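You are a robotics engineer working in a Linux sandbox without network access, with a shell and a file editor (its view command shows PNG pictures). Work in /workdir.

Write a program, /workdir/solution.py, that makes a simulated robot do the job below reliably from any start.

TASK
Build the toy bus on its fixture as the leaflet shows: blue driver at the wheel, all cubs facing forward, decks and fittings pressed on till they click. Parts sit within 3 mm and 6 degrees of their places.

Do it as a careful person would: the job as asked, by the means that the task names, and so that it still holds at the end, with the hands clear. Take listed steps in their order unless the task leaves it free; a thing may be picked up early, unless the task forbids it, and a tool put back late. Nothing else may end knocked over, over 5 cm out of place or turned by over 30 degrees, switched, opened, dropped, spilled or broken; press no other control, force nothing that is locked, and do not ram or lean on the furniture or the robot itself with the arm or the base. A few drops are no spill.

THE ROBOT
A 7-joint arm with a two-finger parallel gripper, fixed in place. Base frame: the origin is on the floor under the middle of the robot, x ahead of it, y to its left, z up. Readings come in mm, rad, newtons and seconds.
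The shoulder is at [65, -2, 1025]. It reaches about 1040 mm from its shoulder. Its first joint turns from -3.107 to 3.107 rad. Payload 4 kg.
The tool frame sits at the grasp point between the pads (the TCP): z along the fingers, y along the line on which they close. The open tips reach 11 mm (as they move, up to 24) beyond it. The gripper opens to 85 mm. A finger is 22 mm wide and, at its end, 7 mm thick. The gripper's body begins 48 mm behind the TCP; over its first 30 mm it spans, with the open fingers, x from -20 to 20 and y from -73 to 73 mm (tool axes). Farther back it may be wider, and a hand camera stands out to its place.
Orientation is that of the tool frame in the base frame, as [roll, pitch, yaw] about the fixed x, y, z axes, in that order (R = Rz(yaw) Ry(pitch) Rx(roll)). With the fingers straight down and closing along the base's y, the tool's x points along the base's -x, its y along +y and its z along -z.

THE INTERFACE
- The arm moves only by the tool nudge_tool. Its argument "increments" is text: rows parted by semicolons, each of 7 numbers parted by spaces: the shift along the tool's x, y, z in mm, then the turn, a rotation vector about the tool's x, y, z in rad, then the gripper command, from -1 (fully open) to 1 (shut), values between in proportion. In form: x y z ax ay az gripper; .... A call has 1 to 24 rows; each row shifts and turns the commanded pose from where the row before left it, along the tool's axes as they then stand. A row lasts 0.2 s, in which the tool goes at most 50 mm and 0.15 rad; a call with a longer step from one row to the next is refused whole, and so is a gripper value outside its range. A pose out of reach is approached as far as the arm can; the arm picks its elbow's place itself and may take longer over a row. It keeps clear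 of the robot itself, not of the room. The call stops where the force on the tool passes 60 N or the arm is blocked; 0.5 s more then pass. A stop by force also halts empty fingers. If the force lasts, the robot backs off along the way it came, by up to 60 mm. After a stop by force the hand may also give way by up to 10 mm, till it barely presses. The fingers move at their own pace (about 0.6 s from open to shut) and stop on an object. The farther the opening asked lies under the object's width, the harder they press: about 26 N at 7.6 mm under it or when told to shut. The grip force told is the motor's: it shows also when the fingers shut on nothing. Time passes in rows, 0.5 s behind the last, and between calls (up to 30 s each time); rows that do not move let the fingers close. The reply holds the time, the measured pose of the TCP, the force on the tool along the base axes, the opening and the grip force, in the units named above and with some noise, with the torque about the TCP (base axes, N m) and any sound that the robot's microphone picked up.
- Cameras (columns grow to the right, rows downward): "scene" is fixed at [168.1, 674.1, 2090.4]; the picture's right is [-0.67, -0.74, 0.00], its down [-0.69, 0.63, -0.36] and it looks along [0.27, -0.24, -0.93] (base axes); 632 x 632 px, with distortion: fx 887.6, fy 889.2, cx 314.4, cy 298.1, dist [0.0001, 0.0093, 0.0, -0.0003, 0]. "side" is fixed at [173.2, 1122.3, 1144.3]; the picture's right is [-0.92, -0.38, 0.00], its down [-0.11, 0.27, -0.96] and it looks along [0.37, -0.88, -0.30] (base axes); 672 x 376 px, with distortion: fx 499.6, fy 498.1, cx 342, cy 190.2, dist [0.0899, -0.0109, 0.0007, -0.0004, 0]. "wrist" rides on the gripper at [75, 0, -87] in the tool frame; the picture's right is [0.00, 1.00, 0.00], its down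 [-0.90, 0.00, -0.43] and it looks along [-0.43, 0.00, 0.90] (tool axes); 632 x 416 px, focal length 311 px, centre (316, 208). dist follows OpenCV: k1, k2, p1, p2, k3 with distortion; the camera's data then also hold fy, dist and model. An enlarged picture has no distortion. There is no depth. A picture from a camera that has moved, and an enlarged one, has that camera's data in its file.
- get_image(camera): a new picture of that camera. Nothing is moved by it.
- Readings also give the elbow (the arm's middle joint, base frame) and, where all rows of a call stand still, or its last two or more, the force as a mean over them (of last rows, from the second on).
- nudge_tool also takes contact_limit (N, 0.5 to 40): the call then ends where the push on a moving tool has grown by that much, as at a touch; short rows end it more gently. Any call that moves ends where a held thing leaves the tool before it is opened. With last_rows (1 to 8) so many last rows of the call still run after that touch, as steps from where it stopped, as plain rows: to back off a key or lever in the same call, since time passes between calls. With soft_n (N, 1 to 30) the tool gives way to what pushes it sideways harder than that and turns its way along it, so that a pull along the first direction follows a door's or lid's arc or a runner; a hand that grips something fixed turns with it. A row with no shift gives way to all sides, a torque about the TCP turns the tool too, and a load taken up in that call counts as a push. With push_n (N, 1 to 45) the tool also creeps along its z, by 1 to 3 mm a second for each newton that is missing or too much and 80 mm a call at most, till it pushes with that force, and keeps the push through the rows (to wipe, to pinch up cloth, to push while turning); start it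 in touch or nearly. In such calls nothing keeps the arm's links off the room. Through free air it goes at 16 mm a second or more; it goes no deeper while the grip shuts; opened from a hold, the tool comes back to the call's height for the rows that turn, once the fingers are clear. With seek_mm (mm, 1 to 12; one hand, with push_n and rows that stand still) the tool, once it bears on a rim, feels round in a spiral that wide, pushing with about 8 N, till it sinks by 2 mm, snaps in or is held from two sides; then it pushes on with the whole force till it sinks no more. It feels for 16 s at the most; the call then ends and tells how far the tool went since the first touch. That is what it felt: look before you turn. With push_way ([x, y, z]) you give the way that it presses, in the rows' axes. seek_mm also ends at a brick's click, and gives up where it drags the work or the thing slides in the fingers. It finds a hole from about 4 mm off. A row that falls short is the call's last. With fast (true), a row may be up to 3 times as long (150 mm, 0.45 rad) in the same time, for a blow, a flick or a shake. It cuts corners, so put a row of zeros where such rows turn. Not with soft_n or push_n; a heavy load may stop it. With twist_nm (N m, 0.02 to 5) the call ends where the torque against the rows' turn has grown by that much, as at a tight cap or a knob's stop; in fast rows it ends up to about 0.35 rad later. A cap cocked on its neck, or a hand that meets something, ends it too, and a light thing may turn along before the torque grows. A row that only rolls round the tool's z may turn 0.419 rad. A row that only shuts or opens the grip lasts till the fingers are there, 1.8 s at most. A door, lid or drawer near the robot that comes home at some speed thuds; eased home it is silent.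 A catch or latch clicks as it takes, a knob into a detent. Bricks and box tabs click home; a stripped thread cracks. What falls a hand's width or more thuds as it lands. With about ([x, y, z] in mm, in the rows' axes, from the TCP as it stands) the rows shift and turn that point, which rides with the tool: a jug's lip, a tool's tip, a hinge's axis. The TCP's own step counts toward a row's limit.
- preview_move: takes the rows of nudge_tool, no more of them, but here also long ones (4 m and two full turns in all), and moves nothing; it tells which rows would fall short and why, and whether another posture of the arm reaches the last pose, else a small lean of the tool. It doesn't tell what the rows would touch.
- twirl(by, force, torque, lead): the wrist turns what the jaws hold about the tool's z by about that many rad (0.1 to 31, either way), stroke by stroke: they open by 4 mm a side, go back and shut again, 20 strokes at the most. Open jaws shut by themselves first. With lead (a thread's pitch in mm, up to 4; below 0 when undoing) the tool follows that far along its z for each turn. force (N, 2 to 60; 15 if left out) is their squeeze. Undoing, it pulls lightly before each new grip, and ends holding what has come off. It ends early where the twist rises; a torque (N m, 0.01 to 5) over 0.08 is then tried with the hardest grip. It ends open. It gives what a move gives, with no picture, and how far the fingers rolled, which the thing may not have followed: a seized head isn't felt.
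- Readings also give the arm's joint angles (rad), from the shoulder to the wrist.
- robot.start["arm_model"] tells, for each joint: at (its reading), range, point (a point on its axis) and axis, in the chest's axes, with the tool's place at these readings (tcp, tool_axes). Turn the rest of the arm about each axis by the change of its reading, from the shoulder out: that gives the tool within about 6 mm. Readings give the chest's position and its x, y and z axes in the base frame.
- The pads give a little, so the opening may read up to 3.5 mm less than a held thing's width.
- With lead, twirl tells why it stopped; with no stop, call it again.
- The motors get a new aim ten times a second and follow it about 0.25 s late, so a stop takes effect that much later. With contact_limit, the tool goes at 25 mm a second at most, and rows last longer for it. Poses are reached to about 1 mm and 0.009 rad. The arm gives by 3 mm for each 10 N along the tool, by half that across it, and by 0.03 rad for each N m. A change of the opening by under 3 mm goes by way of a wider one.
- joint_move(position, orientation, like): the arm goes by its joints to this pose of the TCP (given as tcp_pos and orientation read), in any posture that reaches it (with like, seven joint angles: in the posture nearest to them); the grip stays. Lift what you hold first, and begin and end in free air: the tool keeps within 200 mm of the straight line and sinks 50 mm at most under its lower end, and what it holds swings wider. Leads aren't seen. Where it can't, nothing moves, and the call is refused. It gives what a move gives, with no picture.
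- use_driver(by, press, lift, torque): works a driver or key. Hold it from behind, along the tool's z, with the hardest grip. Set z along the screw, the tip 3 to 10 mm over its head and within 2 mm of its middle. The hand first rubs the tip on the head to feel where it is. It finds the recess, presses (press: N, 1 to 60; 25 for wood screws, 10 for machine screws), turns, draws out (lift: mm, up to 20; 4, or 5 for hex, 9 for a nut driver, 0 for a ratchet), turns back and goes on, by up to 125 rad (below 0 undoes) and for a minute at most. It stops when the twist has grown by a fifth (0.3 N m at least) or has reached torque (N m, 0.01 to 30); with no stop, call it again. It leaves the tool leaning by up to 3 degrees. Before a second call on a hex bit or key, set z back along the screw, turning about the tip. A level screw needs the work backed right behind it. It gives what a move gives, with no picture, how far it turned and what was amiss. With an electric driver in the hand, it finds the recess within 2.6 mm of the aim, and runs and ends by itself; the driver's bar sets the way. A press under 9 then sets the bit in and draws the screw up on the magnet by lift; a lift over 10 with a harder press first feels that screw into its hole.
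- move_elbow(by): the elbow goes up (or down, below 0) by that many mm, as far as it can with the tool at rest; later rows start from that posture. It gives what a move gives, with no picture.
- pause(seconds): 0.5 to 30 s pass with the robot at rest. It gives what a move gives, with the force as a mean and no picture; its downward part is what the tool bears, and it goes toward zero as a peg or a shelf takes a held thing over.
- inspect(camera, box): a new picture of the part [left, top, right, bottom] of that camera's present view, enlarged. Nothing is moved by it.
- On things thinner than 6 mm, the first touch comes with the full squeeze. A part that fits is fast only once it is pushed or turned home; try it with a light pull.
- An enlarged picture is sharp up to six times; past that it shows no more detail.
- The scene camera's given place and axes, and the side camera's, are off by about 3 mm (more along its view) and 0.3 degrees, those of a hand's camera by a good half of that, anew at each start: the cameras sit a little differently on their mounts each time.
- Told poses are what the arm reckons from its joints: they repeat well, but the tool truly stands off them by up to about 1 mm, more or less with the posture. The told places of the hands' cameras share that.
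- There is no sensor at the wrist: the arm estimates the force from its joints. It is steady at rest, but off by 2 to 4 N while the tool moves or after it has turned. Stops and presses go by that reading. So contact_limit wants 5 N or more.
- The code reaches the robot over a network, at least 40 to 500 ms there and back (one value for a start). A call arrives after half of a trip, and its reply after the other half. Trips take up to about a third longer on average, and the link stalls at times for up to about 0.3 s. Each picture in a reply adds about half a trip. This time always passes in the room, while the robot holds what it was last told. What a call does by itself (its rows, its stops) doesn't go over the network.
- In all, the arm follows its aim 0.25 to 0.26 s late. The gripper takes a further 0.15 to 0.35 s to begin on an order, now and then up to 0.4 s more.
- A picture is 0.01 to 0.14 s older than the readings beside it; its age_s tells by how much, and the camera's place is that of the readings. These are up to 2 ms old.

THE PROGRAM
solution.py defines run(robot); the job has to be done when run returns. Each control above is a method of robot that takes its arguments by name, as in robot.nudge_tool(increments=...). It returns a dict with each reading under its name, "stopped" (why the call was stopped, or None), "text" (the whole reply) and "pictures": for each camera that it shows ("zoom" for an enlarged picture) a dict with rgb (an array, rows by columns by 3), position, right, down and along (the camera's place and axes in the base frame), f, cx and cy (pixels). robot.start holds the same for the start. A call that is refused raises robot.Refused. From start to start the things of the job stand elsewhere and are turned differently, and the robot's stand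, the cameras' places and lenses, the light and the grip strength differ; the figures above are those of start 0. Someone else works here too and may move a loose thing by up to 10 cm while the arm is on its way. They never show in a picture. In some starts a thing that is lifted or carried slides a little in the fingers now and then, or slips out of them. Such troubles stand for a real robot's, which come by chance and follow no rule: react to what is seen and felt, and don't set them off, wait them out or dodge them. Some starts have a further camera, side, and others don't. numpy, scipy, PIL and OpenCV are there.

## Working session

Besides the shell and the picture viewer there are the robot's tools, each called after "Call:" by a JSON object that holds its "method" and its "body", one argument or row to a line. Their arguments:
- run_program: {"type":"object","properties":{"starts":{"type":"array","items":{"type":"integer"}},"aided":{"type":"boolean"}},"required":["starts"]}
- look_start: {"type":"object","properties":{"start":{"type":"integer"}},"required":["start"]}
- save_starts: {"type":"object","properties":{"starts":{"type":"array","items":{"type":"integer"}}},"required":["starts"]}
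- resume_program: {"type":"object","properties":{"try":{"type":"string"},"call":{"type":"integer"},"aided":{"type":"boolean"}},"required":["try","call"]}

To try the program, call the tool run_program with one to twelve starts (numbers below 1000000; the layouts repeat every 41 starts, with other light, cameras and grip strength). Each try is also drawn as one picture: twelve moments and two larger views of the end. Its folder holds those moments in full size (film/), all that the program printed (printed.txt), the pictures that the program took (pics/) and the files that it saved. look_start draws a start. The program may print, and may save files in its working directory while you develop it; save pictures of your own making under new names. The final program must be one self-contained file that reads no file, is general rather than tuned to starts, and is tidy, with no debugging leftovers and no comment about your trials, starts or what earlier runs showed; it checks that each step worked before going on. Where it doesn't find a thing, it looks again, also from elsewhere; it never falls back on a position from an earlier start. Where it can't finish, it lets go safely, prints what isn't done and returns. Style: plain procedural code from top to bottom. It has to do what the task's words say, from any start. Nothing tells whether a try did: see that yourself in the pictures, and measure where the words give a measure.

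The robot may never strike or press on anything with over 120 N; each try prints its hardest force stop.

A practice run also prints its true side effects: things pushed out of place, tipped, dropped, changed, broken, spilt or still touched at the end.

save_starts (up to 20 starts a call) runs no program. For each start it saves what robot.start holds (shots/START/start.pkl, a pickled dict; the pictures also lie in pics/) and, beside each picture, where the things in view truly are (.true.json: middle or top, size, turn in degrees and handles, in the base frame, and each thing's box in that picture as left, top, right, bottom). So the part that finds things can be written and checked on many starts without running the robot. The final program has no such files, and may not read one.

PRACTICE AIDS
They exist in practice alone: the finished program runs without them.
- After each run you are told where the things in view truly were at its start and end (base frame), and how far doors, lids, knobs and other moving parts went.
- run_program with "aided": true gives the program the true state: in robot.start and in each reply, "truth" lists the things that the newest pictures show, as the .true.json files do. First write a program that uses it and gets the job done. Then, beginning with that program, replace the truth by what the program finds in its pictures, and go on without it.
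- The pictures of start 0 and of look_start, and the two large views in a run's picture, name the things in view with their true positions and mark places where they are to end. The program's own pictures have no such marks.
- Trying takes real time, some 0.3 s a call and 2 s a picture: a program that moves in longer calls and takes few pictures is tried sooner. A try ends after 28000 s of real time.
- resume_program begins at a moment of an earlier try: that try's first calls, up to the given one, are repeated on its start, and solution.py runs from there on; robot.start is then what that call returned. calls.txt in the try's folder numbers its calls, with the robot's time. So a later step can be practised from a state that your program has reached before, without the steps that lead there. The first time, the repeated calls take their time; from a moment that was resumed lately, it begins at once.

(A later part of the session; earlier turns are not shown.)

```bash
cd /workdir; cat src/45_look.py src/50_grip.py
```

```text
# ---------------------------------------------------------------- looking

def make_view(picture, mount=np.eye(4)):
    axes = np.stack([picture["right"], picture["down"], picture["along"]], 1)
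    told = pose(picture["position"], turn=Rotation.from_matrix(axes).as_matrix())
    return dict(rgb=picture["rgb"], told=told, pose=told @ mount, f=picture["f"],
                centre=np.array([picture["cx"], picture["cy"]]) - 0.5, blockers=[])


def enlarged(camera, left_top_right_bottom, mount=np.eye(4)):
    reply = STATE["robot"].inspect(camera=camera, box=[int(round(v)) for v in left_top_right_bottom])
    return make_view(reply["pictures"]["zoom"], mount)


def pads_shape(width):
    a, tip = np.linspace(0, np.pi / 2, 5), tip_reach(width)
    half = [(10.9, tip - 37.6), *zip(5.6 + 5.3 * np.cos(a), tip - 5.3 + 5.3 * np.sin(a))]
    return build([("grey", np.array([[u * x, side * (width / 2 + y), z] for x, z in half for u in (-1, 1)
                                     for y in (0.05, 6.65)])) for side in (-1, 1)])


def hand_view(points, margin=8.0):
    """An enlarged picture of these points from the hand camera, which knows what the fingers hide."""
    whole = dict(STATE["wrist view"], pose=STATE["tool"] @ CAMERA @ STATE["mount"])
    size, pixels = np.array(whole["rgb"].shape[1::-1], float), project(whole, points)
    low, high = np.clip(pixels.min(0), 0, size), np.clip(pixels.max(0), 0, size)
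    span = size * np.clip(((high - low + 2 * margin * pixels_per_mm(whole, points.mean(0))) / size).max(), 1 / 6, 1)
    corner = np.clip((low + high - span) / 2, 0, size - span)
    view = enlarged("wrist", [*corner, *(corner + span)], STATE["mount"])
    view["tool"] = view["told"] @ inverse(CAMERA)
    planes = [np.c_[np.vstack([-np.eye(3), np.eye(3)]) * [1, side, 1], np.r_[ranges[0::2], -ranges[1::2]] - 0.5]
              for ranges in hand_boxes(STATE["width"])[:5] for side in (-1, 1)]
    view["blockers"] = [(dict(planes=planes), view["tool"])]
    return view


def around(thing, reach=60):
    """The other things that come within this reach of the thing."""
    return [other for other in others(thing) if np.linalg.norm(middle_of(other) - middle_of(thing))
            < reach + SHAPES[other["kind"]]["radius"] + SHAPES[thing["kind"]]["radius"]]


def viewpoints(thing, distance):
    """Free tool poses that show the thing from about this distance, each with its share of the thing in sight."""
    middle, points = middle_of(thing), cloud(others(STATE["held"]))[::3]
    azimuth, blockers = bearing(middle - STATE["shoulder"]), as_blockers(around(thing, 150))
    targets = skin_of(thing)[::len(SHAPES[thing["kind"]]["skin"]) // 60]
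    found = []
    for roll in range(-135, 136, 45):
        for lean, further in itertools.product((0, -15, -28, -40, 15), (0, 40, 80)):
            T = aim(middle, azimuth + roll, level(azimuth + 90) * lean) @ pose((0, 0, -distance - further))
            if in_reach(T) and hand_bottom(T, 85) > STATE["table"] + 60 and clearance(T, 85, points) > 14:
                found.append((T, 1 - hidden(targets, apply(T, CAMERA[:3, 3]), blockers).mean()))
                break
    if not found:
        raise Setback("there is no place from which to see the " + thing["kind"])
    return found


def two_views(thing, margin):
    """Pictures of the thing from two sides that lie well apart."""
    middle = middle_of(thing)

    def worth(pair):
        (a, seen_a), (b, seen_b) = pair
        sight_a, sight_b = (unit(apply(T, CAMERA[:3, 3]) - middle) for T in (a, b))
        detour = abs(polar(a)[3] - polar(STATE["tool"])[3]) + abs(polar(a)[3] - polar(b)[3])
        return np.linalg.norm(sight_a - sight_b) + 0.7 * min(seen_a, seen_b) - detour / 2000

    views = []
    for T, _ in max(itertools.product(viewpoints(thing, 75 + 0.3 * SHAPES[thing["kind"]]["radius"]), repeat=2), key=worth):
        travel(T)
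        views.append(hand_view(corners_of(thing), margin))
    return views


def park(azimuth):
    travel(from_polar([400, azimuth, STATE["shoulder"][2] + 10, 0, 0, 0]))


def glance(azimuth):
    """The scene camera's picture, with the arm parked to one side."""
    park(azimuth)
    return make_view(STATE["robot"].get_image(camera="scene")["pictures"]["scene"], STATE["scene mount"])


def survey(azimuth):
    """A sharp view of the whole table, which knows what has changed since a pick that went wrong began."""
    whole = glance(azimuth)
    size = np.array(whole["rgb"].shape[1::-1])
    corners = [np.array(tile) * (size - 2) / 3 for tile in itertools.product(range(3), repeat=2)]
    view = stitch([enlarged("scene", [*corner, *(corner + (size + 4) / 3)]) for corner in corners], whole)
    if azimuth == ASIDE and STATE["earlier view"]:
        view["changes"] = changes(whole, STATE["earlier view"])
    return view


def calibrate(fixture):
    """Finds how the hand camera truly sits, the table's height and the fixture's pose; the rest follows the fixture."""
    shape, first_guess = SHAPES["fixture"], fixture["T"]
    set_grip(50)
    views = []
    for T, _ in viewpoints(fixture, 140)[::2]:
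        travel(T)
        views.append(hand_view(corners_of(fixture), 16))
    pads = pads_shape(STATE["width"])
    close = dict(hand_view(apply(STATE["tool"], pads["corners"]), 6), blockers=[])
    seeming = search(pads, close["tool"], [close], (5, 5, 7, 0, 0, 0))
    seeming, _ = refine(pads, seeming, [close], (3, 3, 3, 0, 0, 0))
    mount = inverse(close["told"]) @ close["tool"] @ inverse(seeming) @ close["told"]
    for view in views:
        view["pose"] = view["told"] @ mount
    guesses = [search(shape, first_guess @ pose(yaw=yaw), views, (20, 20, 8, 0, 0, 2)) for yaw in (0, 180)]
    guesses = [search(shape, T, views, (4, 4, 4, 0, 0, 1)) for T in guesses]
    T, _ = max((refine(shape, T, views, (3, 3, 3, 0, 0, 2), widths=(1, 0.8, 0.6)) for T in guesses), key=lambda fit: fit[1])
    doubt = np.array([3, 3, 3, 0.3, 0.3, 0.3, 5, 5, 5, 0.001, 0.001, 2])
    for width in (1, 0.8, 0.6, 0.45, 0.35, 0.25, 0.2, 0.2):
        frame = pivot(shape, T, np.eye(3))
        normal, target, agreements = np.diag(1 / doubt ** 2), np.zeros(12), []
        for model, place, view in [(shape, T, view) for view in views] + [(pads, close["tool"], close)]:
            view["pose"] = view["told"] @ mount
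            points, pixels, normals, _ = trace(model, place, view, count=700)
            scale = pixels_per_mm(view, place[:3, 3])
            offset, weight = match(view, pixels, normals, max(width * scale, 1.0))
            J = np.c_[-sensitivity(view, points, normals, view["pose"]),
                      sensitivity(view, points, normals, frame) * (model is shape)] / scale
            normal += J.T @ (J * weight[:, None])
            target += J.T @ (weight * offset / scale)
            agreements.append(weight.mean())
        step = np.linalg.solve(normal, target)
        mount, T = mount @ twist(step[:6]), frame @ twist(step[6:]) @ inverse(frame) @ T
    if min(np.mean(agreements), agreements[-1]) < 0.35:
        raise Setback("the hand camera doesn't make out the fixture and the fingers")
    shift, scene = pose(T[:3, 3] - first_guess[:3, 3]), STATE["scene view"]["pose"]
    for thing in STATE["things"]:
        thing["T"] = shift @ thing["T"]
    fixture.update(T=T, measured=True)
    STATE.update({"mount": mount, "table": T[2, 3], "scene mount": inverse(scene) @ shift @ scene})


# ---------------------------------------------------------------- choosing grips

# The leaflet's steps: the part, its shirt, the part that it goes on, and its place there.
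STEPS = [("chassis", None, "fixture", (0, 0, 16)),
         ("ballast", None, "chassis", (0, 0, 8)),
         *[("wheel set", None, "chassis", (x, 0, -5)) for x in (-52, 52)],
         ("lower deck", None, "chassis", (0, 0, 8)),
         ("steering wheel", None, "lower deck", (41, 0, 30)),
         *[("cub", shirt, "lower deck", (x, 0, 18)) for shirt, x in (("green", -52), ("green", -17), ("blue", 18))],
         ("bonnet", None, "lower deck", (68.5, 0, 30)),
         ("flower", None, "bonnet", (1.4, 0, 15.2)),
         *[("pillar", None, "lower deck", (x, y, 30)) for x in (-76, 44) for y in (-19, 19)],
         ("upper deck", None, "lower deck", (-16, 0, 72)),
         ("windscreen", None, "upper deck", (47.3, 0, 7.8)),
         *[("cub", "orange", "upper deck", (x, 0, 4)) for x in (-39, -6, 27)]]

# Ways to grip: the pinched point, how far the tips go past it, the width there, and the tool's headings.
ALONG, ACROSS, ANY = (0, 180), (90, 270), range(0, 360, 30)
GRIPS = {
    "chassis": [((x, 0, 4.5), 3, 52, ALONG) for x in (0, -12, 12)],
    "ballast": [((0, 0, 9.5), 4, 23.8, ALONG), ((0, 0, 9.5), 4, 39.8, ACROSS)],
    "wheel set": [((0, 0, 20), 10, 75.8, ALONG)],
    "lower deck": [((x, 0, 20), 10, 52, ALONG) for x in (0, -12, 12)],
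    "steering wheel": [((0, 0, 14.4), 4.5, 19, ANY)],
    "cub": [((0, 0, 28.7), 11, 25.2, ALONG)],
    "bonnet": [((-3, 0, 10), 4.5, 47.9, ALONG), ((0, 0, 10), 4.5, 28, ACROSS)],
    "flower": [((0, 0, 12), 4, 17.7, range(0, 360, 36))],
    "pillar": [((0, 0, 34), 8, 11.6, ANY), ((0, 0, 38), 5, 11.6, ANY)],
    "upper deck": [((x, 0, 10), 7, 52, ALONG) for x in (0, -12, 12)],
    "windscreen": [((0, 0, 24), 9, 33.2, ALONG)],
}
# The points at which a part may be pinched only to move it.
PINCHES = {kind: [point for point, *_ in ways[:1]] for kind, ways in GRIPS.items()}
PINCHES.update({kind: [(x, 0, z) for x in (0, -25, 25, -50, 50)]
                for kind, z in (("chassis", 4.5), ("lower deck", 18), ("upper deck", 9))})
PINCHES.update({"ballast": [(0, 0, 6.6)], "wheel set": [(0, y, 20) for y in (0, -33, 33)],
                "steering wheel": [(0, 0, 14.4), (0, 0, 7), (0, 0, 1)], "flower": [(0, 0, 12), (0, 0, 4)],
                "cub": [(0, 0, 28.7), (0, 0, 19), (0, 0, 9)], "pillar": [(0, 0, 34), (0, 0, 22), (0, 0, 6)],
                "windscreen": [(0, 0, z) for z in (24, 18, 12, 5)]})
ROUND = ("steering wheel", "cub", "flower", "pillar")
DECKS = ("chassis", "lower deck", "upper deck")
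CLICKING = ("lower deck", "steering wheel", "bonnet", "flower", "pillar", "upper deck")
HOVER = 32


def grips_of(thing, tilts):
    """Tool poses in an upright thing's frame, tilted about the closing line and kept off its foot."""
    for rank, (point, depth, width, headings) in enumerate(GRIPS[thing["kind"]]):
        for heading, tilt in itertools.product(headings, tilts):
            G = aim(point, heading, level(heading + 90) * tilt) @ pose((0, 0, depth - tip_reach(width)))
            back = max(1.2 - hand_bottom(G, width), 0) / -G[2, 2]
            if back < depth + 11 * abs(np.sin(np.radians(tilt))):
                yield dict(pose=G @ pose((0, 0, -back)), width=width, cost=0.6 * rank + abs(tilt) / 12 + back / 3)


def pinch(thing, tips):
    """The grip with the fingertips at this pose, or None if the pads wouldn't close well on the thing there."""
    shape, tips = SHAPES[thing["kind"]], inverse(thing["T"]) @ tips
    local = apply(inverse(tips), shape["skin"])
    local = local[(np.abs(local[:, 0]) < 11) & (np.abs(local[:, 2] + 19) < 19)]
    if len(local) < 10:
        return None
    a, b = (local[np.abs(local[:, 1] - y) < 0.7].mean(0) for y in (local[:, 1].min(), local[:, 1].max()))
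    width, margin = np.ptp(local[:, 1]), min(11 - max(abs(a[0]), abs(b[0])), -max(a[2], b[2]))
    skew, lever = np.linalg.norm((a - b)[::2]), np.linalg.norm(apply(tips, (a + b) / 2) - shape["middle"])
    if width > 78 or margin < 1.4 or skew > 6:
        return None
    return dict(pose=tips @ pose((0, (a[1] + b[1]) / 2, -tip_reach(width))), width=width,
                cost=0.8 * max(5 - margin, 0) + skew / 3 + lever / 25)


def off_the_table(thing, tips):
    """The fingertips' pose shifted clear of the table: as the thing lies, and also as it would stand."""
    back = pose((0, 0, -tip_reach(30)))
    lacks = STATE["table"] + 1.2 - hand_bottom(tips @ back, 30)
    tips = raised(tips, max(lacks, 0))
    yield tips
    if lacks > -3:
        yield raised(tips, 6)
    lacks = 0.8 - hand_bottom(inverse(thing["T"]) @ tips @ back, 30)
    if 0 < lacks < 20:
        yield pose(lacks * thing["T"][:3, 2]) @ tips


def closing_lines(thing):
    """The directions along which the fingers may close on the thing as it lies."""
    own, is_round = thing["T"][:3, :3].T, thing["kind"] in ROUND
    if is_round and abs(own[2, 2]) < 0.9:
        own = [own[2], unit(np.cross(UP, own[2]))]
    own = [line for line in own if abs(line[2]) < 0.6]
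    lines = own + [unit(line * [1, 1, 0]) for line in own if abs(line[2]) > 0.08]
    lines += [level(bearing(own[0]) + yaw) for yaw in (30, 60, 120, 150) if is_round]
    return lines + [-line for line in lines]


def spare_grips(thing):
    """Tool poses in the thing's frame that serve to move it, however it lies."""
    for y, tilt in itertools.product(closing_lines(thing), range(-56, 57, 8)):
        z = Rotation.from_rotvec(y * tilt, degrees=True).apply(unit(y * y[2] - UP))
        for point, depth in itertools.product(PINCHES[thing["kind"]], (3, 8) if z[2] < -0.5 else ()):
            for tips in off_the_table(thing, pose(apply(thing["T"], point) + depth * z, turn=np.c_[np.cross(y, z), y, z])):
                grip = pinch(thing, tips)
                if grip and hand_bottom(thing["T"] @ grip["pose"], grip["width"]) > STATE["table"] + 0.6:
                    yield dict(grip, cost=grip["cost"] + (tilt / 30) ** 2)


def grips_for_rest(thing, grips, rest):
    """Those of the grips with which the thing can be set down in this pose; unless it may topple, it may fall a little."""
    size, found = np.ptp(SHAPES[thing["kind"]]["corners"], axis=0), []
    for grip in grips:
        tool = rest @ grip["pose"]
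        fall = max(0.8 - hand_bottom(tool, grip["width"]), 0)
        if tool[2, 2] < -0.53 and abs(tool[2, 1]) < 0.27 and fall < (12 if lean_of(rest) > 20 or size[2] < size[0] else 1.5):
            found.append(dict(grip, fall=fall, cost=grip["cost"] + ((180 - lean_of(tool)) / 30) ** 2 + fall / 2))
    return sorted(found, key=lambda grip: grip["cost"])


def rests_of(thing):
    """Poses on the level z = 0 in which to set the thing down: upright, else as it lies, else on another side."""
    shape = SHAPES[thing["kind"]]
    turns = [thing["T"][:3, :3]] + [rest @ pose(yaw=yaw)[:3, :3] for rest in resting_turns(shape)
                                    for yaw in (ANY if thing["kind"] in ROUND else (0, 180))]
    yield np.eye(4)
    for turn in turns:
        rest = come_to_rest(shape, pose(-turn @ shape["middle"], turn=turn), lambda points: 0, (0.1, 0.1, 0.03, 0))
        if 60 < lean_of(rest) < 120:
            yield rest


def near_points(things, place):
    points = cloud(things)
    return points[np.linalg.norm(points[:, :2] - place[:2], axis=1) < 130 + 1.9 * (points[:, 2] - STATE["table"])]


def failures_at(tool):
    """How often a reach with about this tool pose has gone wrong."""
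    return sum(np.abs(untwist(inverse(failed) @ tool)).max() < 9 for failed in STATE["failed reaches"])


def open_grips(thing, grips, obstacles):
    """The grips to which the hand gets, best first, each with the opening that leaves most room."""
    points, found = near_points(obstacles + [thing], middle_of(thing)), []
    for grip in grips:
        tool = thing["T"] @ grip["pose"]
        if in_reach(tool) and in_reach(raised(tool, 55)):
            room, opening = max((clearance(tool, w, points), w) for w in np.minimum(grip["width"] + np.array([12, 7]), 85))
            if room > 2:
                cost = grip["cost"] - min(room, 4.5) + 4 * failures_at(tool)
                found.append(dict(grip, opening=opening, room=room, cost=cost))
    return sorted(found, key=lambda grip: grip["cost"])


def alike(kind, T):
    """The poses in which the part looks as it does at T."""
    return [T @ pose(yaw=yaw) for yaw in range(0, 360, SHAPES[kind]["period"] or 30)]


def best_plan(thing, grips, goals, obstacles, least=1.0):
    """The best of the grips with the one of the goals at which it can set the thing down, or None."""
    plans = []
    for grip, goal in itertools.product(grips, goals):
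        tool = goal @ grip["pose"]
        if in_reach(tool) and in_reach(raised(tool, HOVER + 8)):
            roll, first_roll = polar(tool)[3], polar(thing["T"] @ grip["pose"])[3]
            plans.append(dict(grip, goal=goal, cost=grip["cost"] + (abs(roll) + abs(first_roll)) / 300))
    points, best = near_points(obstacles if plans else [], goals[0][:3, 3]), None
    for plan in sorted(plans, key=lambda plan: plan["cost"]):
        if best and best["cost"] <= plan["cost"]:
            break
        room = min(clearance(plan["goal"] @ plan["pose"], plan["width"] + slack, points) for slack in (0, 6))
        plan["cost"] += max(4 - room, 0)
        if room > least and (not best or plan["cost"] < best["cost"]):
            best = plan
    return best


def fixed_things():
    return [thing for thing in STATE["things"] if thing["kind"] in FURNITURE or thing.get("built")]


def loose_things():
    return others(*fixed_things())


def the(kind):
    return next(thing for thing in STATE["things"] if thing["kind"] == kind)


def whole_bus():
    """The parts as they will stand in the end."""
    poses, parts = {"fixture": the("fixture")["T"]}, []
    for kind, _, support, place in STEPS:
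        poses[kind] = poses[support] @ pose(place)
        parts.append(dict(kind=kind, T=poses[kind]))
    return parts


def fitting_plan(thing, goal, obstacles):
    """A plan to take the thing straight to its place on the bus, or None."""
    grips = open_grips(thing, grips_of(thing, range(-36, 37, 12)), obstacles)
    return best_plan(thing, grips, alike(thing["kind"], goal), obstacles)


def stands(thing):
    return lean_of(thing["T"]) < 4 and lies_on_table(thing, STATE["table"])


def next_grips(thing):
    """The grips with which the thing would be taken from the table: to its place, or to stand it up."""
    if stands(thing):
        return list(grips_of(thing, range(-24, 25, 12)))
    return grips_for_rest(thing, spare_grips(thing), np.eye(4))[:20]


def stays_in_reach(thing, grips, obstacles):
    """Whether the hand would still get to the thing with the whole bus standing."""
    return any(grip["room"] > 3.5 for grip in open_grips(thing, grips, obstacles + whole_bus()))


def table_room(thing, poses):
    """How much bare table there would be round the thing in each of these poses."""
    top, bare = STATE["table view"], STATE["bare table"].astype(np.uint8)
    for other in others(thing):
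        blot(bare, top, other)
    room = np.pad(distance_transform_edt(bare)[1:-1, 1:-1], 1).astype(np.float32) / 0.8
    footprints = np.array([apply(T, SHAPES[thing["kind"]]["skin"][::25]) for T in poses])
    footprints[..., 2] = STATE["table"]
    return sample(room, project(top, footprints)).min(1)


def table_spot(azimuth, distance):
    return np.r_[(STATE["shoulder"] + level(azimuth) * distance)[:2], STATE["table"]]


def parking_plan(thing, grips, shunned=()):
    """A plan to set the thing on a free and handy spot, far from the shunned things, with one of the grips, or None."""
    spots = [table_spot(azimuth, distance) for azimuth in range(-60, 91, 4) for distance in range(350, 640, 25)]
    spots = [spot for spot in spots if all(np.linalg.norm(spot - middle_of(other)) > 200 for other in shunned)]
    for rest in rests_of(thing):
        usable = grips_for_rest(thing, grips, rest)[:12]
        later = next_grips(dict(thing, T=pose(spots[0]) @ rest)) if usable else []
        if not later:
            continue
        goals = [pose(spot, yaw) @ rest for spot in spots for yaw in ANY]
        room = table_room(thing, goals)
        cost = [np.linalg.norm(goal[:3, 3] - thing["T"][:3, 3]) for goal in goals] + 12 * np.maximum(40 - room, 0)
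        for k in [k for k in np.argsort(cost) if room[k] > 8][:450]:
            plan = best_plan(thing, usable, [goals[k]], others(thing), 5)
            if plan and stays_in_reach(dict(thing, T=goals[k]), later, others(thing)):
                return dict(plan, goal=raised(plan["goal"], plan["fall"]))
    return None


def moving_plan(thing, obstacles, shunned=()):
    """A plan to pick the thing up in any way and park it, or None."""
    return parking_plan(thing, open_grips(thing, spare_grips(thing), obstacles), shunned)


def raking_length(thing, way, grips, obstacles):
    """How far the thing has to slide this way, over free ground, till one of the grips is open; None if it can't."""
    ground, own = relief(obstacles, STATE["table"]), skin_of(thing)
    for length in range(30, 250, 10):
        goal = pose(way * length) @ thing["T"]
        if (ground(own + way * (length + 8)) > own[:, 2] + 3).any():
            break
        if length % 20 == 0 and table_room(thing, [goal])[0] > 3 and open_grips(dict(thing, T=goal), grips, obstacles):
            return length
    return None


def raking_plan(thing, obstacles):
    """A plan to put the fingertips behind the thing and draw it to where it can be gripped, or None."""
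    middle, points, own = middle_of(thing), cloud(obstacles)[::2], skin_of(thing)
    grips, floor = sorted(spare_grips(thing), key=lambda grip: grip["cost"]), max(own[:, 2].min(), STATE["table"])
    grips, deck, inward = grips[:20] + grips[20::12], thing["kind"] in DECKS, bearing(STATE["shoulder"] - middle)
    opening, rolls, asides = (60, (180, 0), (0,)) if deck else (12, (180, 0, 90, 270), (0, 20, -20, 40, -40))
    for turn in sorted(range(0, 360, 15), key=lambda turn: abs(wrap(yaw_of(thing["T"]) + turn - inward))
                       + 1.5 * deck * abs(wrap(turn - 90, 180))):
        heading = yaw_of(thing["T"]) + turn
        way = level(heading)
        length = raking_length(thing, way, grips, obstacles)
        for roll, aside, tilt in itertools.product(rolls if length else (), asides, (12, 0, 24, -15, 36, -30, 44, 52, 60)):
            tool = aim(middle, heading + roll, level(heading + 90) * tilt + way * aside) @ pose((0, 0, -tip_reach(opening)))
            tool = raised(tool, floor + 2 - hand_bottom(tool, opening))
            if tool[2, 3] > floor + 32 or not in_reach(pose(-way * 20) @ tool):
                continue
            tools = (pose(-way * back) @ tool for back in range(10, 150, 3))
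            tool = next((T for T in tools if clearance(T, opening, own) > 4), None)
            if tool is None or failures_at(tool):
                continue
            path = [raised(tool, 55)] + [pose(way * step) @ tool for step in range(0, length + 10, 10)]
            if all(in_reach(T) and clearance(T, opening, points) > 2 for T in path):
                return dict(tool=tool, opening=opening, way=way, length=length + 5)
    return None


def in_the_way(thing, plan):
    """The loose things that the hand would touch in following the plan."""
    return [other for other in loose_things() if plan and other is not thing and
            (clearance(thing["T"] @ plan["pose"], plan["opening"], skin_of(other)) < 2.5
             or clearance(plan["goal"] @ plan["pose"], plan["width"] + 6, skin_of(other)) < 1.5)]
```

```bash
cd /workdir; cat src/60_handle.py src/70_job.py
```

```text
# ---------------------------------------------------------------- handling the parts

def fit(thing, views, span, slack, axes=np.eye(3), guess=None):
    """The thing's pose as the views show it, within the span of where it is thought to be, and the agreement."""
    shape, near = SHAPES[thing["kind"]], as_blockers(around(thing))
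    T = search(shape, thing["T"] if guess is None else guess, views, span, near, axes)
    return refine(shape, T, views, slack, near, axes)


def ranked(thing, fits, views):
    """The fits, those first that the views bear out best."""
    shape, near = SHAPES[thing["kind"]], as_blockers(around(thing))
    return sorted(fits, key=lambda pair: -evidence(shape, pair[0], views, near))


def best_way_round(thing, T, views, slack):
    """The best fit among the pose's turns about the thing's own upright line."""
    shape, near = SHAPES[thing["kind"]], as_blockers(around(thing))
    yaws = range(0, shape["period"] or 1, 15 if thing["kind"] in ROUND else 180)
    return ranked(thing, [refine(shape, turned(shape, T, yaw), views, slack, near) for yaw in yaws], views)[0]


def strewn(shape, T, span, count, axes=np.eye(3)):
    """Poses strewn within the span round T."""
    frame = pivot(shape, T, axes)
    return [frame @ twist(step) @ inverse(frame) @ T for step in RANDOM.uniform(-1, 1, (count, 6)) * span]


def fit_freely(thing, guesses, views):
    """The best fit in any posture that can be reached from these guesses."""
    shape, ground = SHAPES[thing["kind"]], relief(others(thing), STATE["table"])
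    span, slack = np.array([3, 3, 3, 4, 4, 4]), (3, 3, 3, 6, 6, 6)
    fits = ranked(thing, [fit(thing, views, span, slack, guess=T) for T in guesses], views)
    for share, keep in ((1, 3), (0.6, 2), (0.3, 1)):
        starts = [T for best, _ in fits[:keep] for T in strewn(shape, best, share * np.array([6, 6, 12, 15, 15, 15]), 8)]
        starts[::2] = [come_to_rest(shape, T, ground) for T in starts[::2]]
        fits = ranked(thing, fits[:keep] + [fit(thing, views, span, slack, guess=T) for T in starts], views)
        fits[0] = ranked(thing, [fits[0], best_way_round(thing, fits[0][0], views, slack)], views)[0]
    return righted(shape, fits[0][0]), fits[0][1]


def forget(thing, why):
    STATE.update(things=others(thing), stale=True)
    raise Setback("the %s %s" % (thing["kind"], why))


def look_over(thing):
    """Measures a loose thing and its neighbours with the hand camera."""
    kind, shape, views = thing["kind"], SHAPES[thing["kind"]], two_views(thing, 28)
    slack = (3, 3, 0.1, 0, 0, 8)
    T, agreement = best_way_round(thing, fit(thing, views, (6, 6, 0, 0, 0, 10), slack)[0], views, slack)
    if agreement < 0.45 or not stands(thing):
        seed = np.r_[middle_of(thing)[:2], corners_of(thing)[:, 2].min()]
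        found = [best_near(kind, views[0], seed, others(thing), rest) for rest in resting_turns(shape)]
        T, agreement = fit_freely(thing, [T, thing["T"]] + [guess["T"] for guess in found if guess["score"]], views)
        if lean_of(T) < 4 and abs(T[2, 3] - STATE["table"]) < 1.5:
            T, agreement = best_way_round(thing, pose([*T[:2, 3], STATE["table"]], yaw_of(T)), views, slack)
    if agreement < 0.33:
        STATE["mistaken"].append(thing)
        forget(thing, "isn't where it was")
    thing.update(T=T, measured=True)
    if kind == "cub":
        votes = [shirt_votes(T, view, as_blockers(around(thing))) for view in views]
        thing["shirt"] = {name: sum(vote[name] for vote in votes) for name in SHIRTS}
    for other in around(thing, 20):
        if other["kind"] not in FURNITURE and not other.get("built"):
            T, agreement = fit(other, views, (4, 4, 0, 0, 0, 0), (2, 2, 0, 0, 0, 2))
            if agreement > 0.5:
                other["T"] = T


def settle(goal):
    """Goes to the goal and corrects what the arm misses it by."""
    for _ in range(3):
        go(goal)
        if np.abs(untwist(inverse(goal) @ STATE["tool"]) / [1, 1, 2, 1, 1, 0.6]).max() < 0.4:
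            break


def lower(goal):
    """Goes down to the goal gently; tells by how much a touch kept the tool short of it."""
    reply = move(goal, stride=2.5, contact_limit=7)
    return STATE["tool"][2, 3] - goal[2, 3] if reply["stopped"] else 0.0


def press(goal, force):
    """Goes down to the goal, ever slower, and on till it pushes with that force; the hand then eases off."""
    rises = [25, 20, 16, 13, 10.5, 8, 6, 4, *np.arange(2.5, -0.6 * force - 3, -force / 8)]
    height = STATE["aimed"][2, 3] - goal[2, 3]
    if not move(*[raised(goal, rise) for rise in rises if rise < height - 0.5], contact_limit=force)["stopped"]:
        move(goal)


def reach_for(thing, plan):
    """Brings the open fingers down beside the thing, after a last look from just above it."""
    set_grip(plan["opening"])
    tool = thing["T"] @ plan["pose"]
    above = max(corners_of(thing)[:, 2].max() + 8 - hand_bottom(tool, plan["opening"]), 15)
    travel(raised(tool, above))
    T, agreement = fit(thing, [hand_view(corners_of(thing))], (4, 4, 0, 0, 0, 0), (2, 2, 0, 0, 0, 0.5))
    if agreement < 0.28:
        forget(thing, "has been moved")
    thing["T"], tool = T, T @ plan["pose"]
    go(raised(tool, above))
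    if lower(tool) > 1.5:
        forget(thing, "stopped the fingers on their way down")


def holding():
    """Whether something keeps the fingers from closing as far as they are told."""
    return STATE["width"] > 42.5 * (1 - STATE["grip"]) + 2


def fit_in_hand(hold, tries):
    """How the held thing seems to sit in the fingers, and the agreement; it has slid only if that fits far better."""
    thing = STATE["held"]
    shape, view, near = SHAPES[thing["kind"]], hand_view(corners_of(thing)), as_blockers(around(thing))
    start, axes, rolls = view["tool"] @ hold, view["tool"][:3, :3], thing["kind"] in ROUND and shape["period"] > 0
    best = refine(shape, start, [view], (3, 0.3, 3, 0, 3, 0), near, axes)
    most = 1.15 * evidence(shape, best[0], [view], near)
    for guess in strewn(shape, raised(start, -2), (4, 0, 6, 0, 12, 30 * rolls), tries, axes):
        T, agreement = fit(thing, [view], (3, 0, 4, 0, 6, 10 * rolls), (3, 0.3, 3, rolls, 6, 6 * rolls), axes, guess)
        slide = untwist(inverse(pivot(shape, start, axes)) @ T @ inverse(start) @ pivot(shape, start, axes))
        worth = evidence(shape, T, [view], near) * (1 - np.abs(slide) @ [0.01, 0.01, 0.005, 0.003, 0.003, 0.002])
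        if worth > most:
            best, most = (T, agreement), worth
    return inverse(view["tool"]) @ best[0], best[1]


def pick(thing, plan):
    """Grips the thing and lifts it; a glance beforehand lets it be found again if it falls."""
    STATE["earlier view"] = glance(ASIDE)
    STATE["failed reaches"].append(thing["T"] @ plan["pose"])
    reach_for(thing, plan)
    set_grip(plan["width"] - 14)
    if not holding() or abs(STATE["width"] - plan["width"]) > (3.5 if stands(thing) else 6):
        set_grip(plan["opening"])
        forget(thing, "isn't between the fingers as it should be")
    STATE["failed reaches"].pop()
    missed = untwist(inverse(STATE["tool"]) @ thing["T"] @ plan["pose"]) * [1, 0, 1, 0, 1, 0]
    STATE.update(held=thing, hold=twist(missed) @ inverse(plan["pose"]), plan=dict(plan, goal=thing["T"]))
    STATE["seeming"] = fit_in_hand(STATE["hold"], 0)[0]
    go(raised(STATE["aimed"], 20))


def look_in_hand():
    """Compares the held thing with how it looked before, and allows for what it has slid."""
    kind, (now, agreement) = STATE["held"]["kind"], fit_in_hand(STATE["seeming"], 24)
    if not holding() or agreement < 0.3:
        raise Setback("the %s can't be made out in the fingers" % kind)
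    sights = [unit(apply(T, SHAPES[kind]["corners"]) - CAMERA[:3, 3]) for T in (now, STATE["seeming"])]
    if np.linalg.norm(sights[0] - sights[1], axis=1).mean() > 0.005 or abs(yaw_of(inverse(now) @ STATE["seeming"])) > 2.5:
        STATE.update(hold=now @ inverse(STATE["seeming"]) @ STATE["hold"], seeming=now)


def let_go(width):
    STATE["held"] = None
    set_grip(width)
    move(raised(STATE["aimed"], 25))


def set_down(thing, plan):
    """Carries the held thing to the plan's goal, lowers it till it rests and lets it go."""
    tool = plan["goal"] @ inverse(STATE["hold"])
    travel(raised(tool, HOVER))
    press(tool, 6)
    thing.update(T=plan["goal"], measured=False)
    thing.pop("place", None)
    let_go(max(plan["opening"], STATE["width"] + 7))


def rake(thing, plan):
    """Draws the thing along the table with the fingertips."""
    tool, way = plan["tool"], plan["way"]
    set_grip(plan["opening"])
    travel(raised(tool, 55))
    if lower(tool) > 1.5:
        STATE["failed reaches"].append(tool)
        forget(thing, "stopped the fingers on their way down")
    send([np.r_[5 * way @ tool[:3, :3], 0, 0, 0]] * (plan["length"] // 5), contact_limit=18)
    drawn = max((STATE["tool"] - tool)[:3, 3] @ way - 5, 0)
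    thing.update(T=pose(way * drawn) @ thing["T"], measured=False)
    move(pose(-3 * way) @ STATE["aimed"], raised(STATE["aimed"], 55))


def shift_one(things, shunned=()):
    """Takes the next measure to park the first of the things that can be gripped; tells whether there is one."""
    for thing in things:
        plan = moving_plan(thing, others(thing), shunned)
        if plan and thing.get("measured"):
            pick(thing, plan)
            set_down(thing, plan)
            STATE["earlier view"] = None
        elif plan:
            look_over(thing)
        if plan:
            return True
    return False


def make_way(thing, goal):
    """Takes one measure toward a grip on the thing: moves what is in the way, the thing itself, or a neighbour."""
    def distance(other):
        return np.linalg.norm(middle_of(other) - middle_of(thing))

    direct, moving = fitting_plan(thing, goal, fixed_things()), moving_plan(thing, fixed_things())
    if shift_one(in_the_way(thing, direct) + [thing] + in_the_way(thing, moving)):
        return
    plan = raking_plan(thing, others(thing))
    if plan:
        rake(thing, plan)
    elif not shift_one(sorted((other for other in loose_things() if 0 < distance(other) < 170), key=distance), [thing]):
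        forget(thing, "offers no grip")


# ---------------------------------------------------------------- putting the parts on the bus

def insert(thing, goal):
    """Sets the held thing into its place and presses it home; a part that should click is held till it does."""
    clicks, clicking = STATE["clicks"], thing["kind"] in CLICKING
    for _ in range(2):
        travel(raised(goal @ inverse(STATE["hold"]), HOVER))
        look_in_hand()
        tool = goal @ inverse(STATE["hold"])
        settle(raised(tool, HOVER))
        press(tool, 9)
        seated = thing["T"][2, 3] < goal[2, 3] + 2.6
        if seated and clicking and STATE["clicks"] == clicks:
            press(tool, 16)
        if STATE["clicks"] > clicks or (seated and holding() and not clicking):
            return
    STATE["unchecked"] = True
    raise Setback("the %s doesn't go into its place" % thing["kind"])


def press_with_fingertips(thing):
    """Presses on the middle of a part that sits in its place, till it clicks."""
    opening = 30 if thing["kind"] in DECKS else 0
    set_grip(opening)
    points, own = cloud(others(thing)), skin_of(thing)
    tools = [aim([*thing["T"][:2, 3], 0], yaw_of(thing["T"]) + heading) for heading in (ALONG if opening else ANY)]
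    top = own[np.linalg.norm(own[:, :2] - thing["T"][:2, 3], axis=1) < 20, 2].max()
    tools = [raised(tool, top + tip_reach(opening)) for tool in tools]
    tool = max(tools, key=lambda tool: in_reach(tool) * clearance(tool, opening, points))
    travel(raised(tool, 12))
    press(tool, 25)
    move(raised(STATE["aimed"], 30))
    set_grip(60)


def misfit(thing, T):
    """How far a built thing at T is from its place; 1 is as much as is let pass."""
    off = untwist(inverse(thing["place"]) @ T)
    off[5] = wrap(off[5], SHAPES[thing["kind"]]["period"] or 1)
    return np.max(np.abs(off) / [2, 2, 2.8, 4.5, 4.5, 3.5])


def riders(thing):
    """The parts that have been built on the thing."""
    return [other for other in fixed_things() if other.get("built") and other["built"][2] == thing["kind"]]


def check_fit(thing):
    """Takes a close look at a built thing; if it sits wrong, and nothing holds it, it counts as loose again."""
    views, slack = two_views(thing, 14), (2, 2, 2, 2, 2, 5)
    free = thing["kind"] not in CLICKING and not riders(thing)
    T, agreement = best_way_round(thing, fit(thing, views, (3, 3, 3, 0, 0, 5), slack)[0], views, slack)
    if free and (agreement < 0.4 or misfit(thing, T) > 1):
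        T, agreement = fit_freely(thing, [T, thing["T"]], views)
    if agreement > 0.3 and misfit(thing, T) < 1:
        T = pose([*T[:2, 3], thing["place"][2, 3]], yaw_of(T))
        thing["T"] = T @ twist(untwist(inverse(T) @ thing["T"]) / 2) if thing["kind"] in DECKS else T
    elif free:
        STATE["unchecked"] = True
        if agreement < 0.33:
            forget(thing, "isn't in its place")
        thing.update(T=T, built=None)
        raise Setback("the %s doesn't sit right" % thing["kind"])


def check_bus():
    """Looks over the topmost deck and all that stands on it; after a pop, what had clicked is pressed again."""
    for deck in [thing for kind in DECKS for thing in fixed_things() if thing["kind"] == kind][-1:]:
        for thing in [deck] + riders(deck):
            if STATE["popped"] and thing["kind"] in CLICKING:
                press_with_fingertips(thing)
        check_fit(deck)
        views = two_views(deck, 40)
        for thing in riders(deck):
            if thing["kind"] not in CLICKING:
                T, agreement = fit(thing, views, (2, 2, 2, 0, 0, 8), (2, 2, 2, 2, 2, 5))
                if agreement < 0.45 or misfit(thing, T) > 1:
                    check_fit(thing)
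    STATE.update(unchecked=False, popped=False)


def fit_on(thing, plan, step):
    pick(thing, plan)
    insert(thing, plan["goal"])
    let_go(STATE["width"] + 6)
    thing.update(built=step, T=plan["goal"], place=plan["goal"])
    check_fit(thing)
    STATE["earlier view"] = None


# ---------------------------------------------------------------- the job

def begin(robot):
    model = robot.start["arm_model"]
    points = np.array(model["point"])
    STATE.clear()
    STATE.update({"robot": robot, "grip": -1.0, "held": None, "clicks": 0, "popped": False, "things": [],
                  "mistaken": [], "failed reaches": [], "stale": True, "unchecked": False, "earlier view": None,
                  "table": 740.0, "mount": np.eye(4), "scene mount": np.eye(4),
                  "wrist view": make_view(robot.start["pictures"]["wrist"]),
                  "scene view": make_view(robot.start["pictures"]["scene"]),
                  "shoulder": points[1] + robot.start["chest position"],
                  "arm lengths": np.linalg.norm(points[[3, 5]] - points[[1, 3]], axis=1),
                  "hand length": np.linalg.norm(model["tcp"] - points[5])})
    note(robot.start)
    STATE["aimed"] = STATE["tool"]


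def find_in(view, middle, radius, fallen):
    found = find_things(view, middle, radius, STATE["things"], fallen, STATE["mistaken"])
    for thing in STATE["things"]:
        if thing["kind"] == "cub" and "shirt" not in thing:
            thing["shirt"] = shirt_votes(thing["T"], view)
    return found


def still_there(thing, view):
    shape, near = SHAPES[thing["kind"]], as_blockers(around(thing))
    covered = hidden(skin_of(thing)[::10], view["pose"][:3, 3], near).mean() > 0.5
    return covered or judge(shape, thing["T"], view, near)[1] > 0.3


def lookouts():
    """Tool poses from which the hand camera sees round the bus and over the table, each with the spot it looks at."""
    found = [(tool, thing["T"][:3, 3]) for thing in STATE["things"]
             if thing["kind"] == "fixture" and thing.get("measured") for tool, _ in viewpoints(thing, 190)[::2]]
    for azimuth, distance in itertools.product(range(60, -31, -30), (400, 580)):
        found.append((from_polar([distance, azimuth, STATE["table"] + 215, 0, 0, -12]), table_spot(azimuth, distance + 60)))
    return found


def take_stock():
    """Finds what is lacking: with the scene camera and the arm on either side, then with the hand camera."""
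    again = bool(STATE["things"])
    for azimuth in (ASIDE, 100):
        view = survey(azimuth)
        if azimuth == ASIDE:
            STATE["things"] = fixed_things() + [thing for thing in loose_things() if still_there(thing, view)]
        found = find_in(view, np.array([600, 200, STATE["table"]]), 650, again)
        if azimuth == ASIDE:
            STATE["table view"], STATE["bare table"] = found
        if not lacking(STATE["things"]):
            break
    for tool, middle in lookouts() if lacking(STATE["things"]) else ():
        if lacking(STATE["things"]):
            travel(tool)
            find_in(hand_view(middle + box(-130, 130, -130, 130, 0, 1)), middle, 190, again)
    STATE["stale"] = False


def next_part(kind, shirt):
    """The loose part that suits the step best: likeliest in colour, then nearest to the fixture."""
    def lead(thing):
        return thing["shirt"][shirt] - max(thing["shirt"][name] for name in SHIRTS if name != shirt) if shirt else 0

    parts = [thing for thing in loose_things() if thing["kind"] == kind and (lead(thing) >= 0 or not thing.get("measured"))]
    return min(parts, default=None, key=lambda thing: (-np.clip(round(lead(thing) * 20), -1, 1), from_fixture(thing)))


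def from_fixture(thing):
    return np.linalg.norm(thing["T"][:2, 3] - the("fixture")["T"][:2, 3])


def hemmed_in():
    """The small parts that stand too near the fixture to be gripped once the bus is tall."""
    return [thing for thing in loose_things() if thing["kind"] not in DECKS and from_fixture(thing) < 150
            and stands(thing) and not stays_in_reach(thing, next_grips(thing), [])]


def strays():
    """The loose things that have toppled or lie on others, topmost first; not those that are all but in place."""
    things = [thing for thing in loose_things()
              if not stands(thing) and ("place" not in thing or lean_of(inverse(thing["place"]) @ thing["T"]) > 8)]
    return sorted(things, key=lambda thing: -middle_of(thing)[2])


def open_steps():
    return [step for step in STEPS if not any(thing.get("built") is step for thing in STATE["things"])]


def advance(step):
    """Takes the next measure toward a step of the leaflet."""
    kind, shirt, support, place = step
    if not any(thing["kind"] == "fixture" for thing in STATE["things"]) or not next_part(kind, shirt):
        STATE["stale"] = True
        raise Setback("the %s or the fixture isn't to be found" % kind)
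    thing, goal = next_part(kind, shirt), the(support)["T"] @ pose(place)
    if not the("fixture").get("measured"):
        calibrate(the("fixture"))
    elif shift_one(strays()):
        return
    elif STATE["unchecked"]:
        check_bus()
    elif kind == "pillar" and shift_one(hemmed_in()):
        return
    elif not thing.get("measured"):
        look_over(thing)
    elif lean_of(thing["T"]) < 8 and (plan := fitting_plan(thing, goal, others(thing))):
        fit_on(thing, plan, step)
        STATE["unchecked"] = not open_steps() or open_steps()[0][0] in DECKS or STATE["popped"]
    else:
        make_way(thing, goal)


def recover():
    """Empties the hand: what it still holds is parked on the table, or else put back."""
    thing, plan = STATE["held"], STATE["plan"]
    if holding():
        set_down(thing, parking_plan(thing, [dict(plan, pose=inverse(STATE["hold"]))]) or plan)
    else:
        STATE.update(held=None, things=others(thing), stale=True, unchecked=True)
        set_grip(60)


def unwind():
    """Lifts the hand a little and rolls it halfway back to the middle of its range."""
    move(raised(STATE["aimed"], 40))
    if abs(STATE["joints"][6]) > 2.6 and STATE["tool"][2, 3] > STATE["table"] + 120:
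        send([np.array([0, 0, 0, 0, 0, np.degrees(STATE["joints"][6]) / 24])] * 12)


def run(robot):
    begin(robot)
    unwind()
    setbacks = []
    for turn in range(300):
        hopeless = turn > 290 or any(setbacks.count(setback) > 3 for setback in setbacks)
        try:
            if STATE["held"]:
                recover()
            elif hopeless or not (open_steps() or STATE["unchecked"]):
                park(ASIDE)
                break
            elif STATE["stale"]:
                take_stock()
            elif open_steps():
                advance(open_steps()[0])
            else:
                check_bus()
        except (Setback, robot.Refused) as setback:
            print("Setback:", setback)
            setbacks.append((len(open_steps()), str(setback)))
            if setbacks.count(setbacks[-1]) > 6:
                break
            unwind()
    print("Not done: " + ", ".join(step[0] for step in open_steps()) if open_steps() else "The bus is built.")
```

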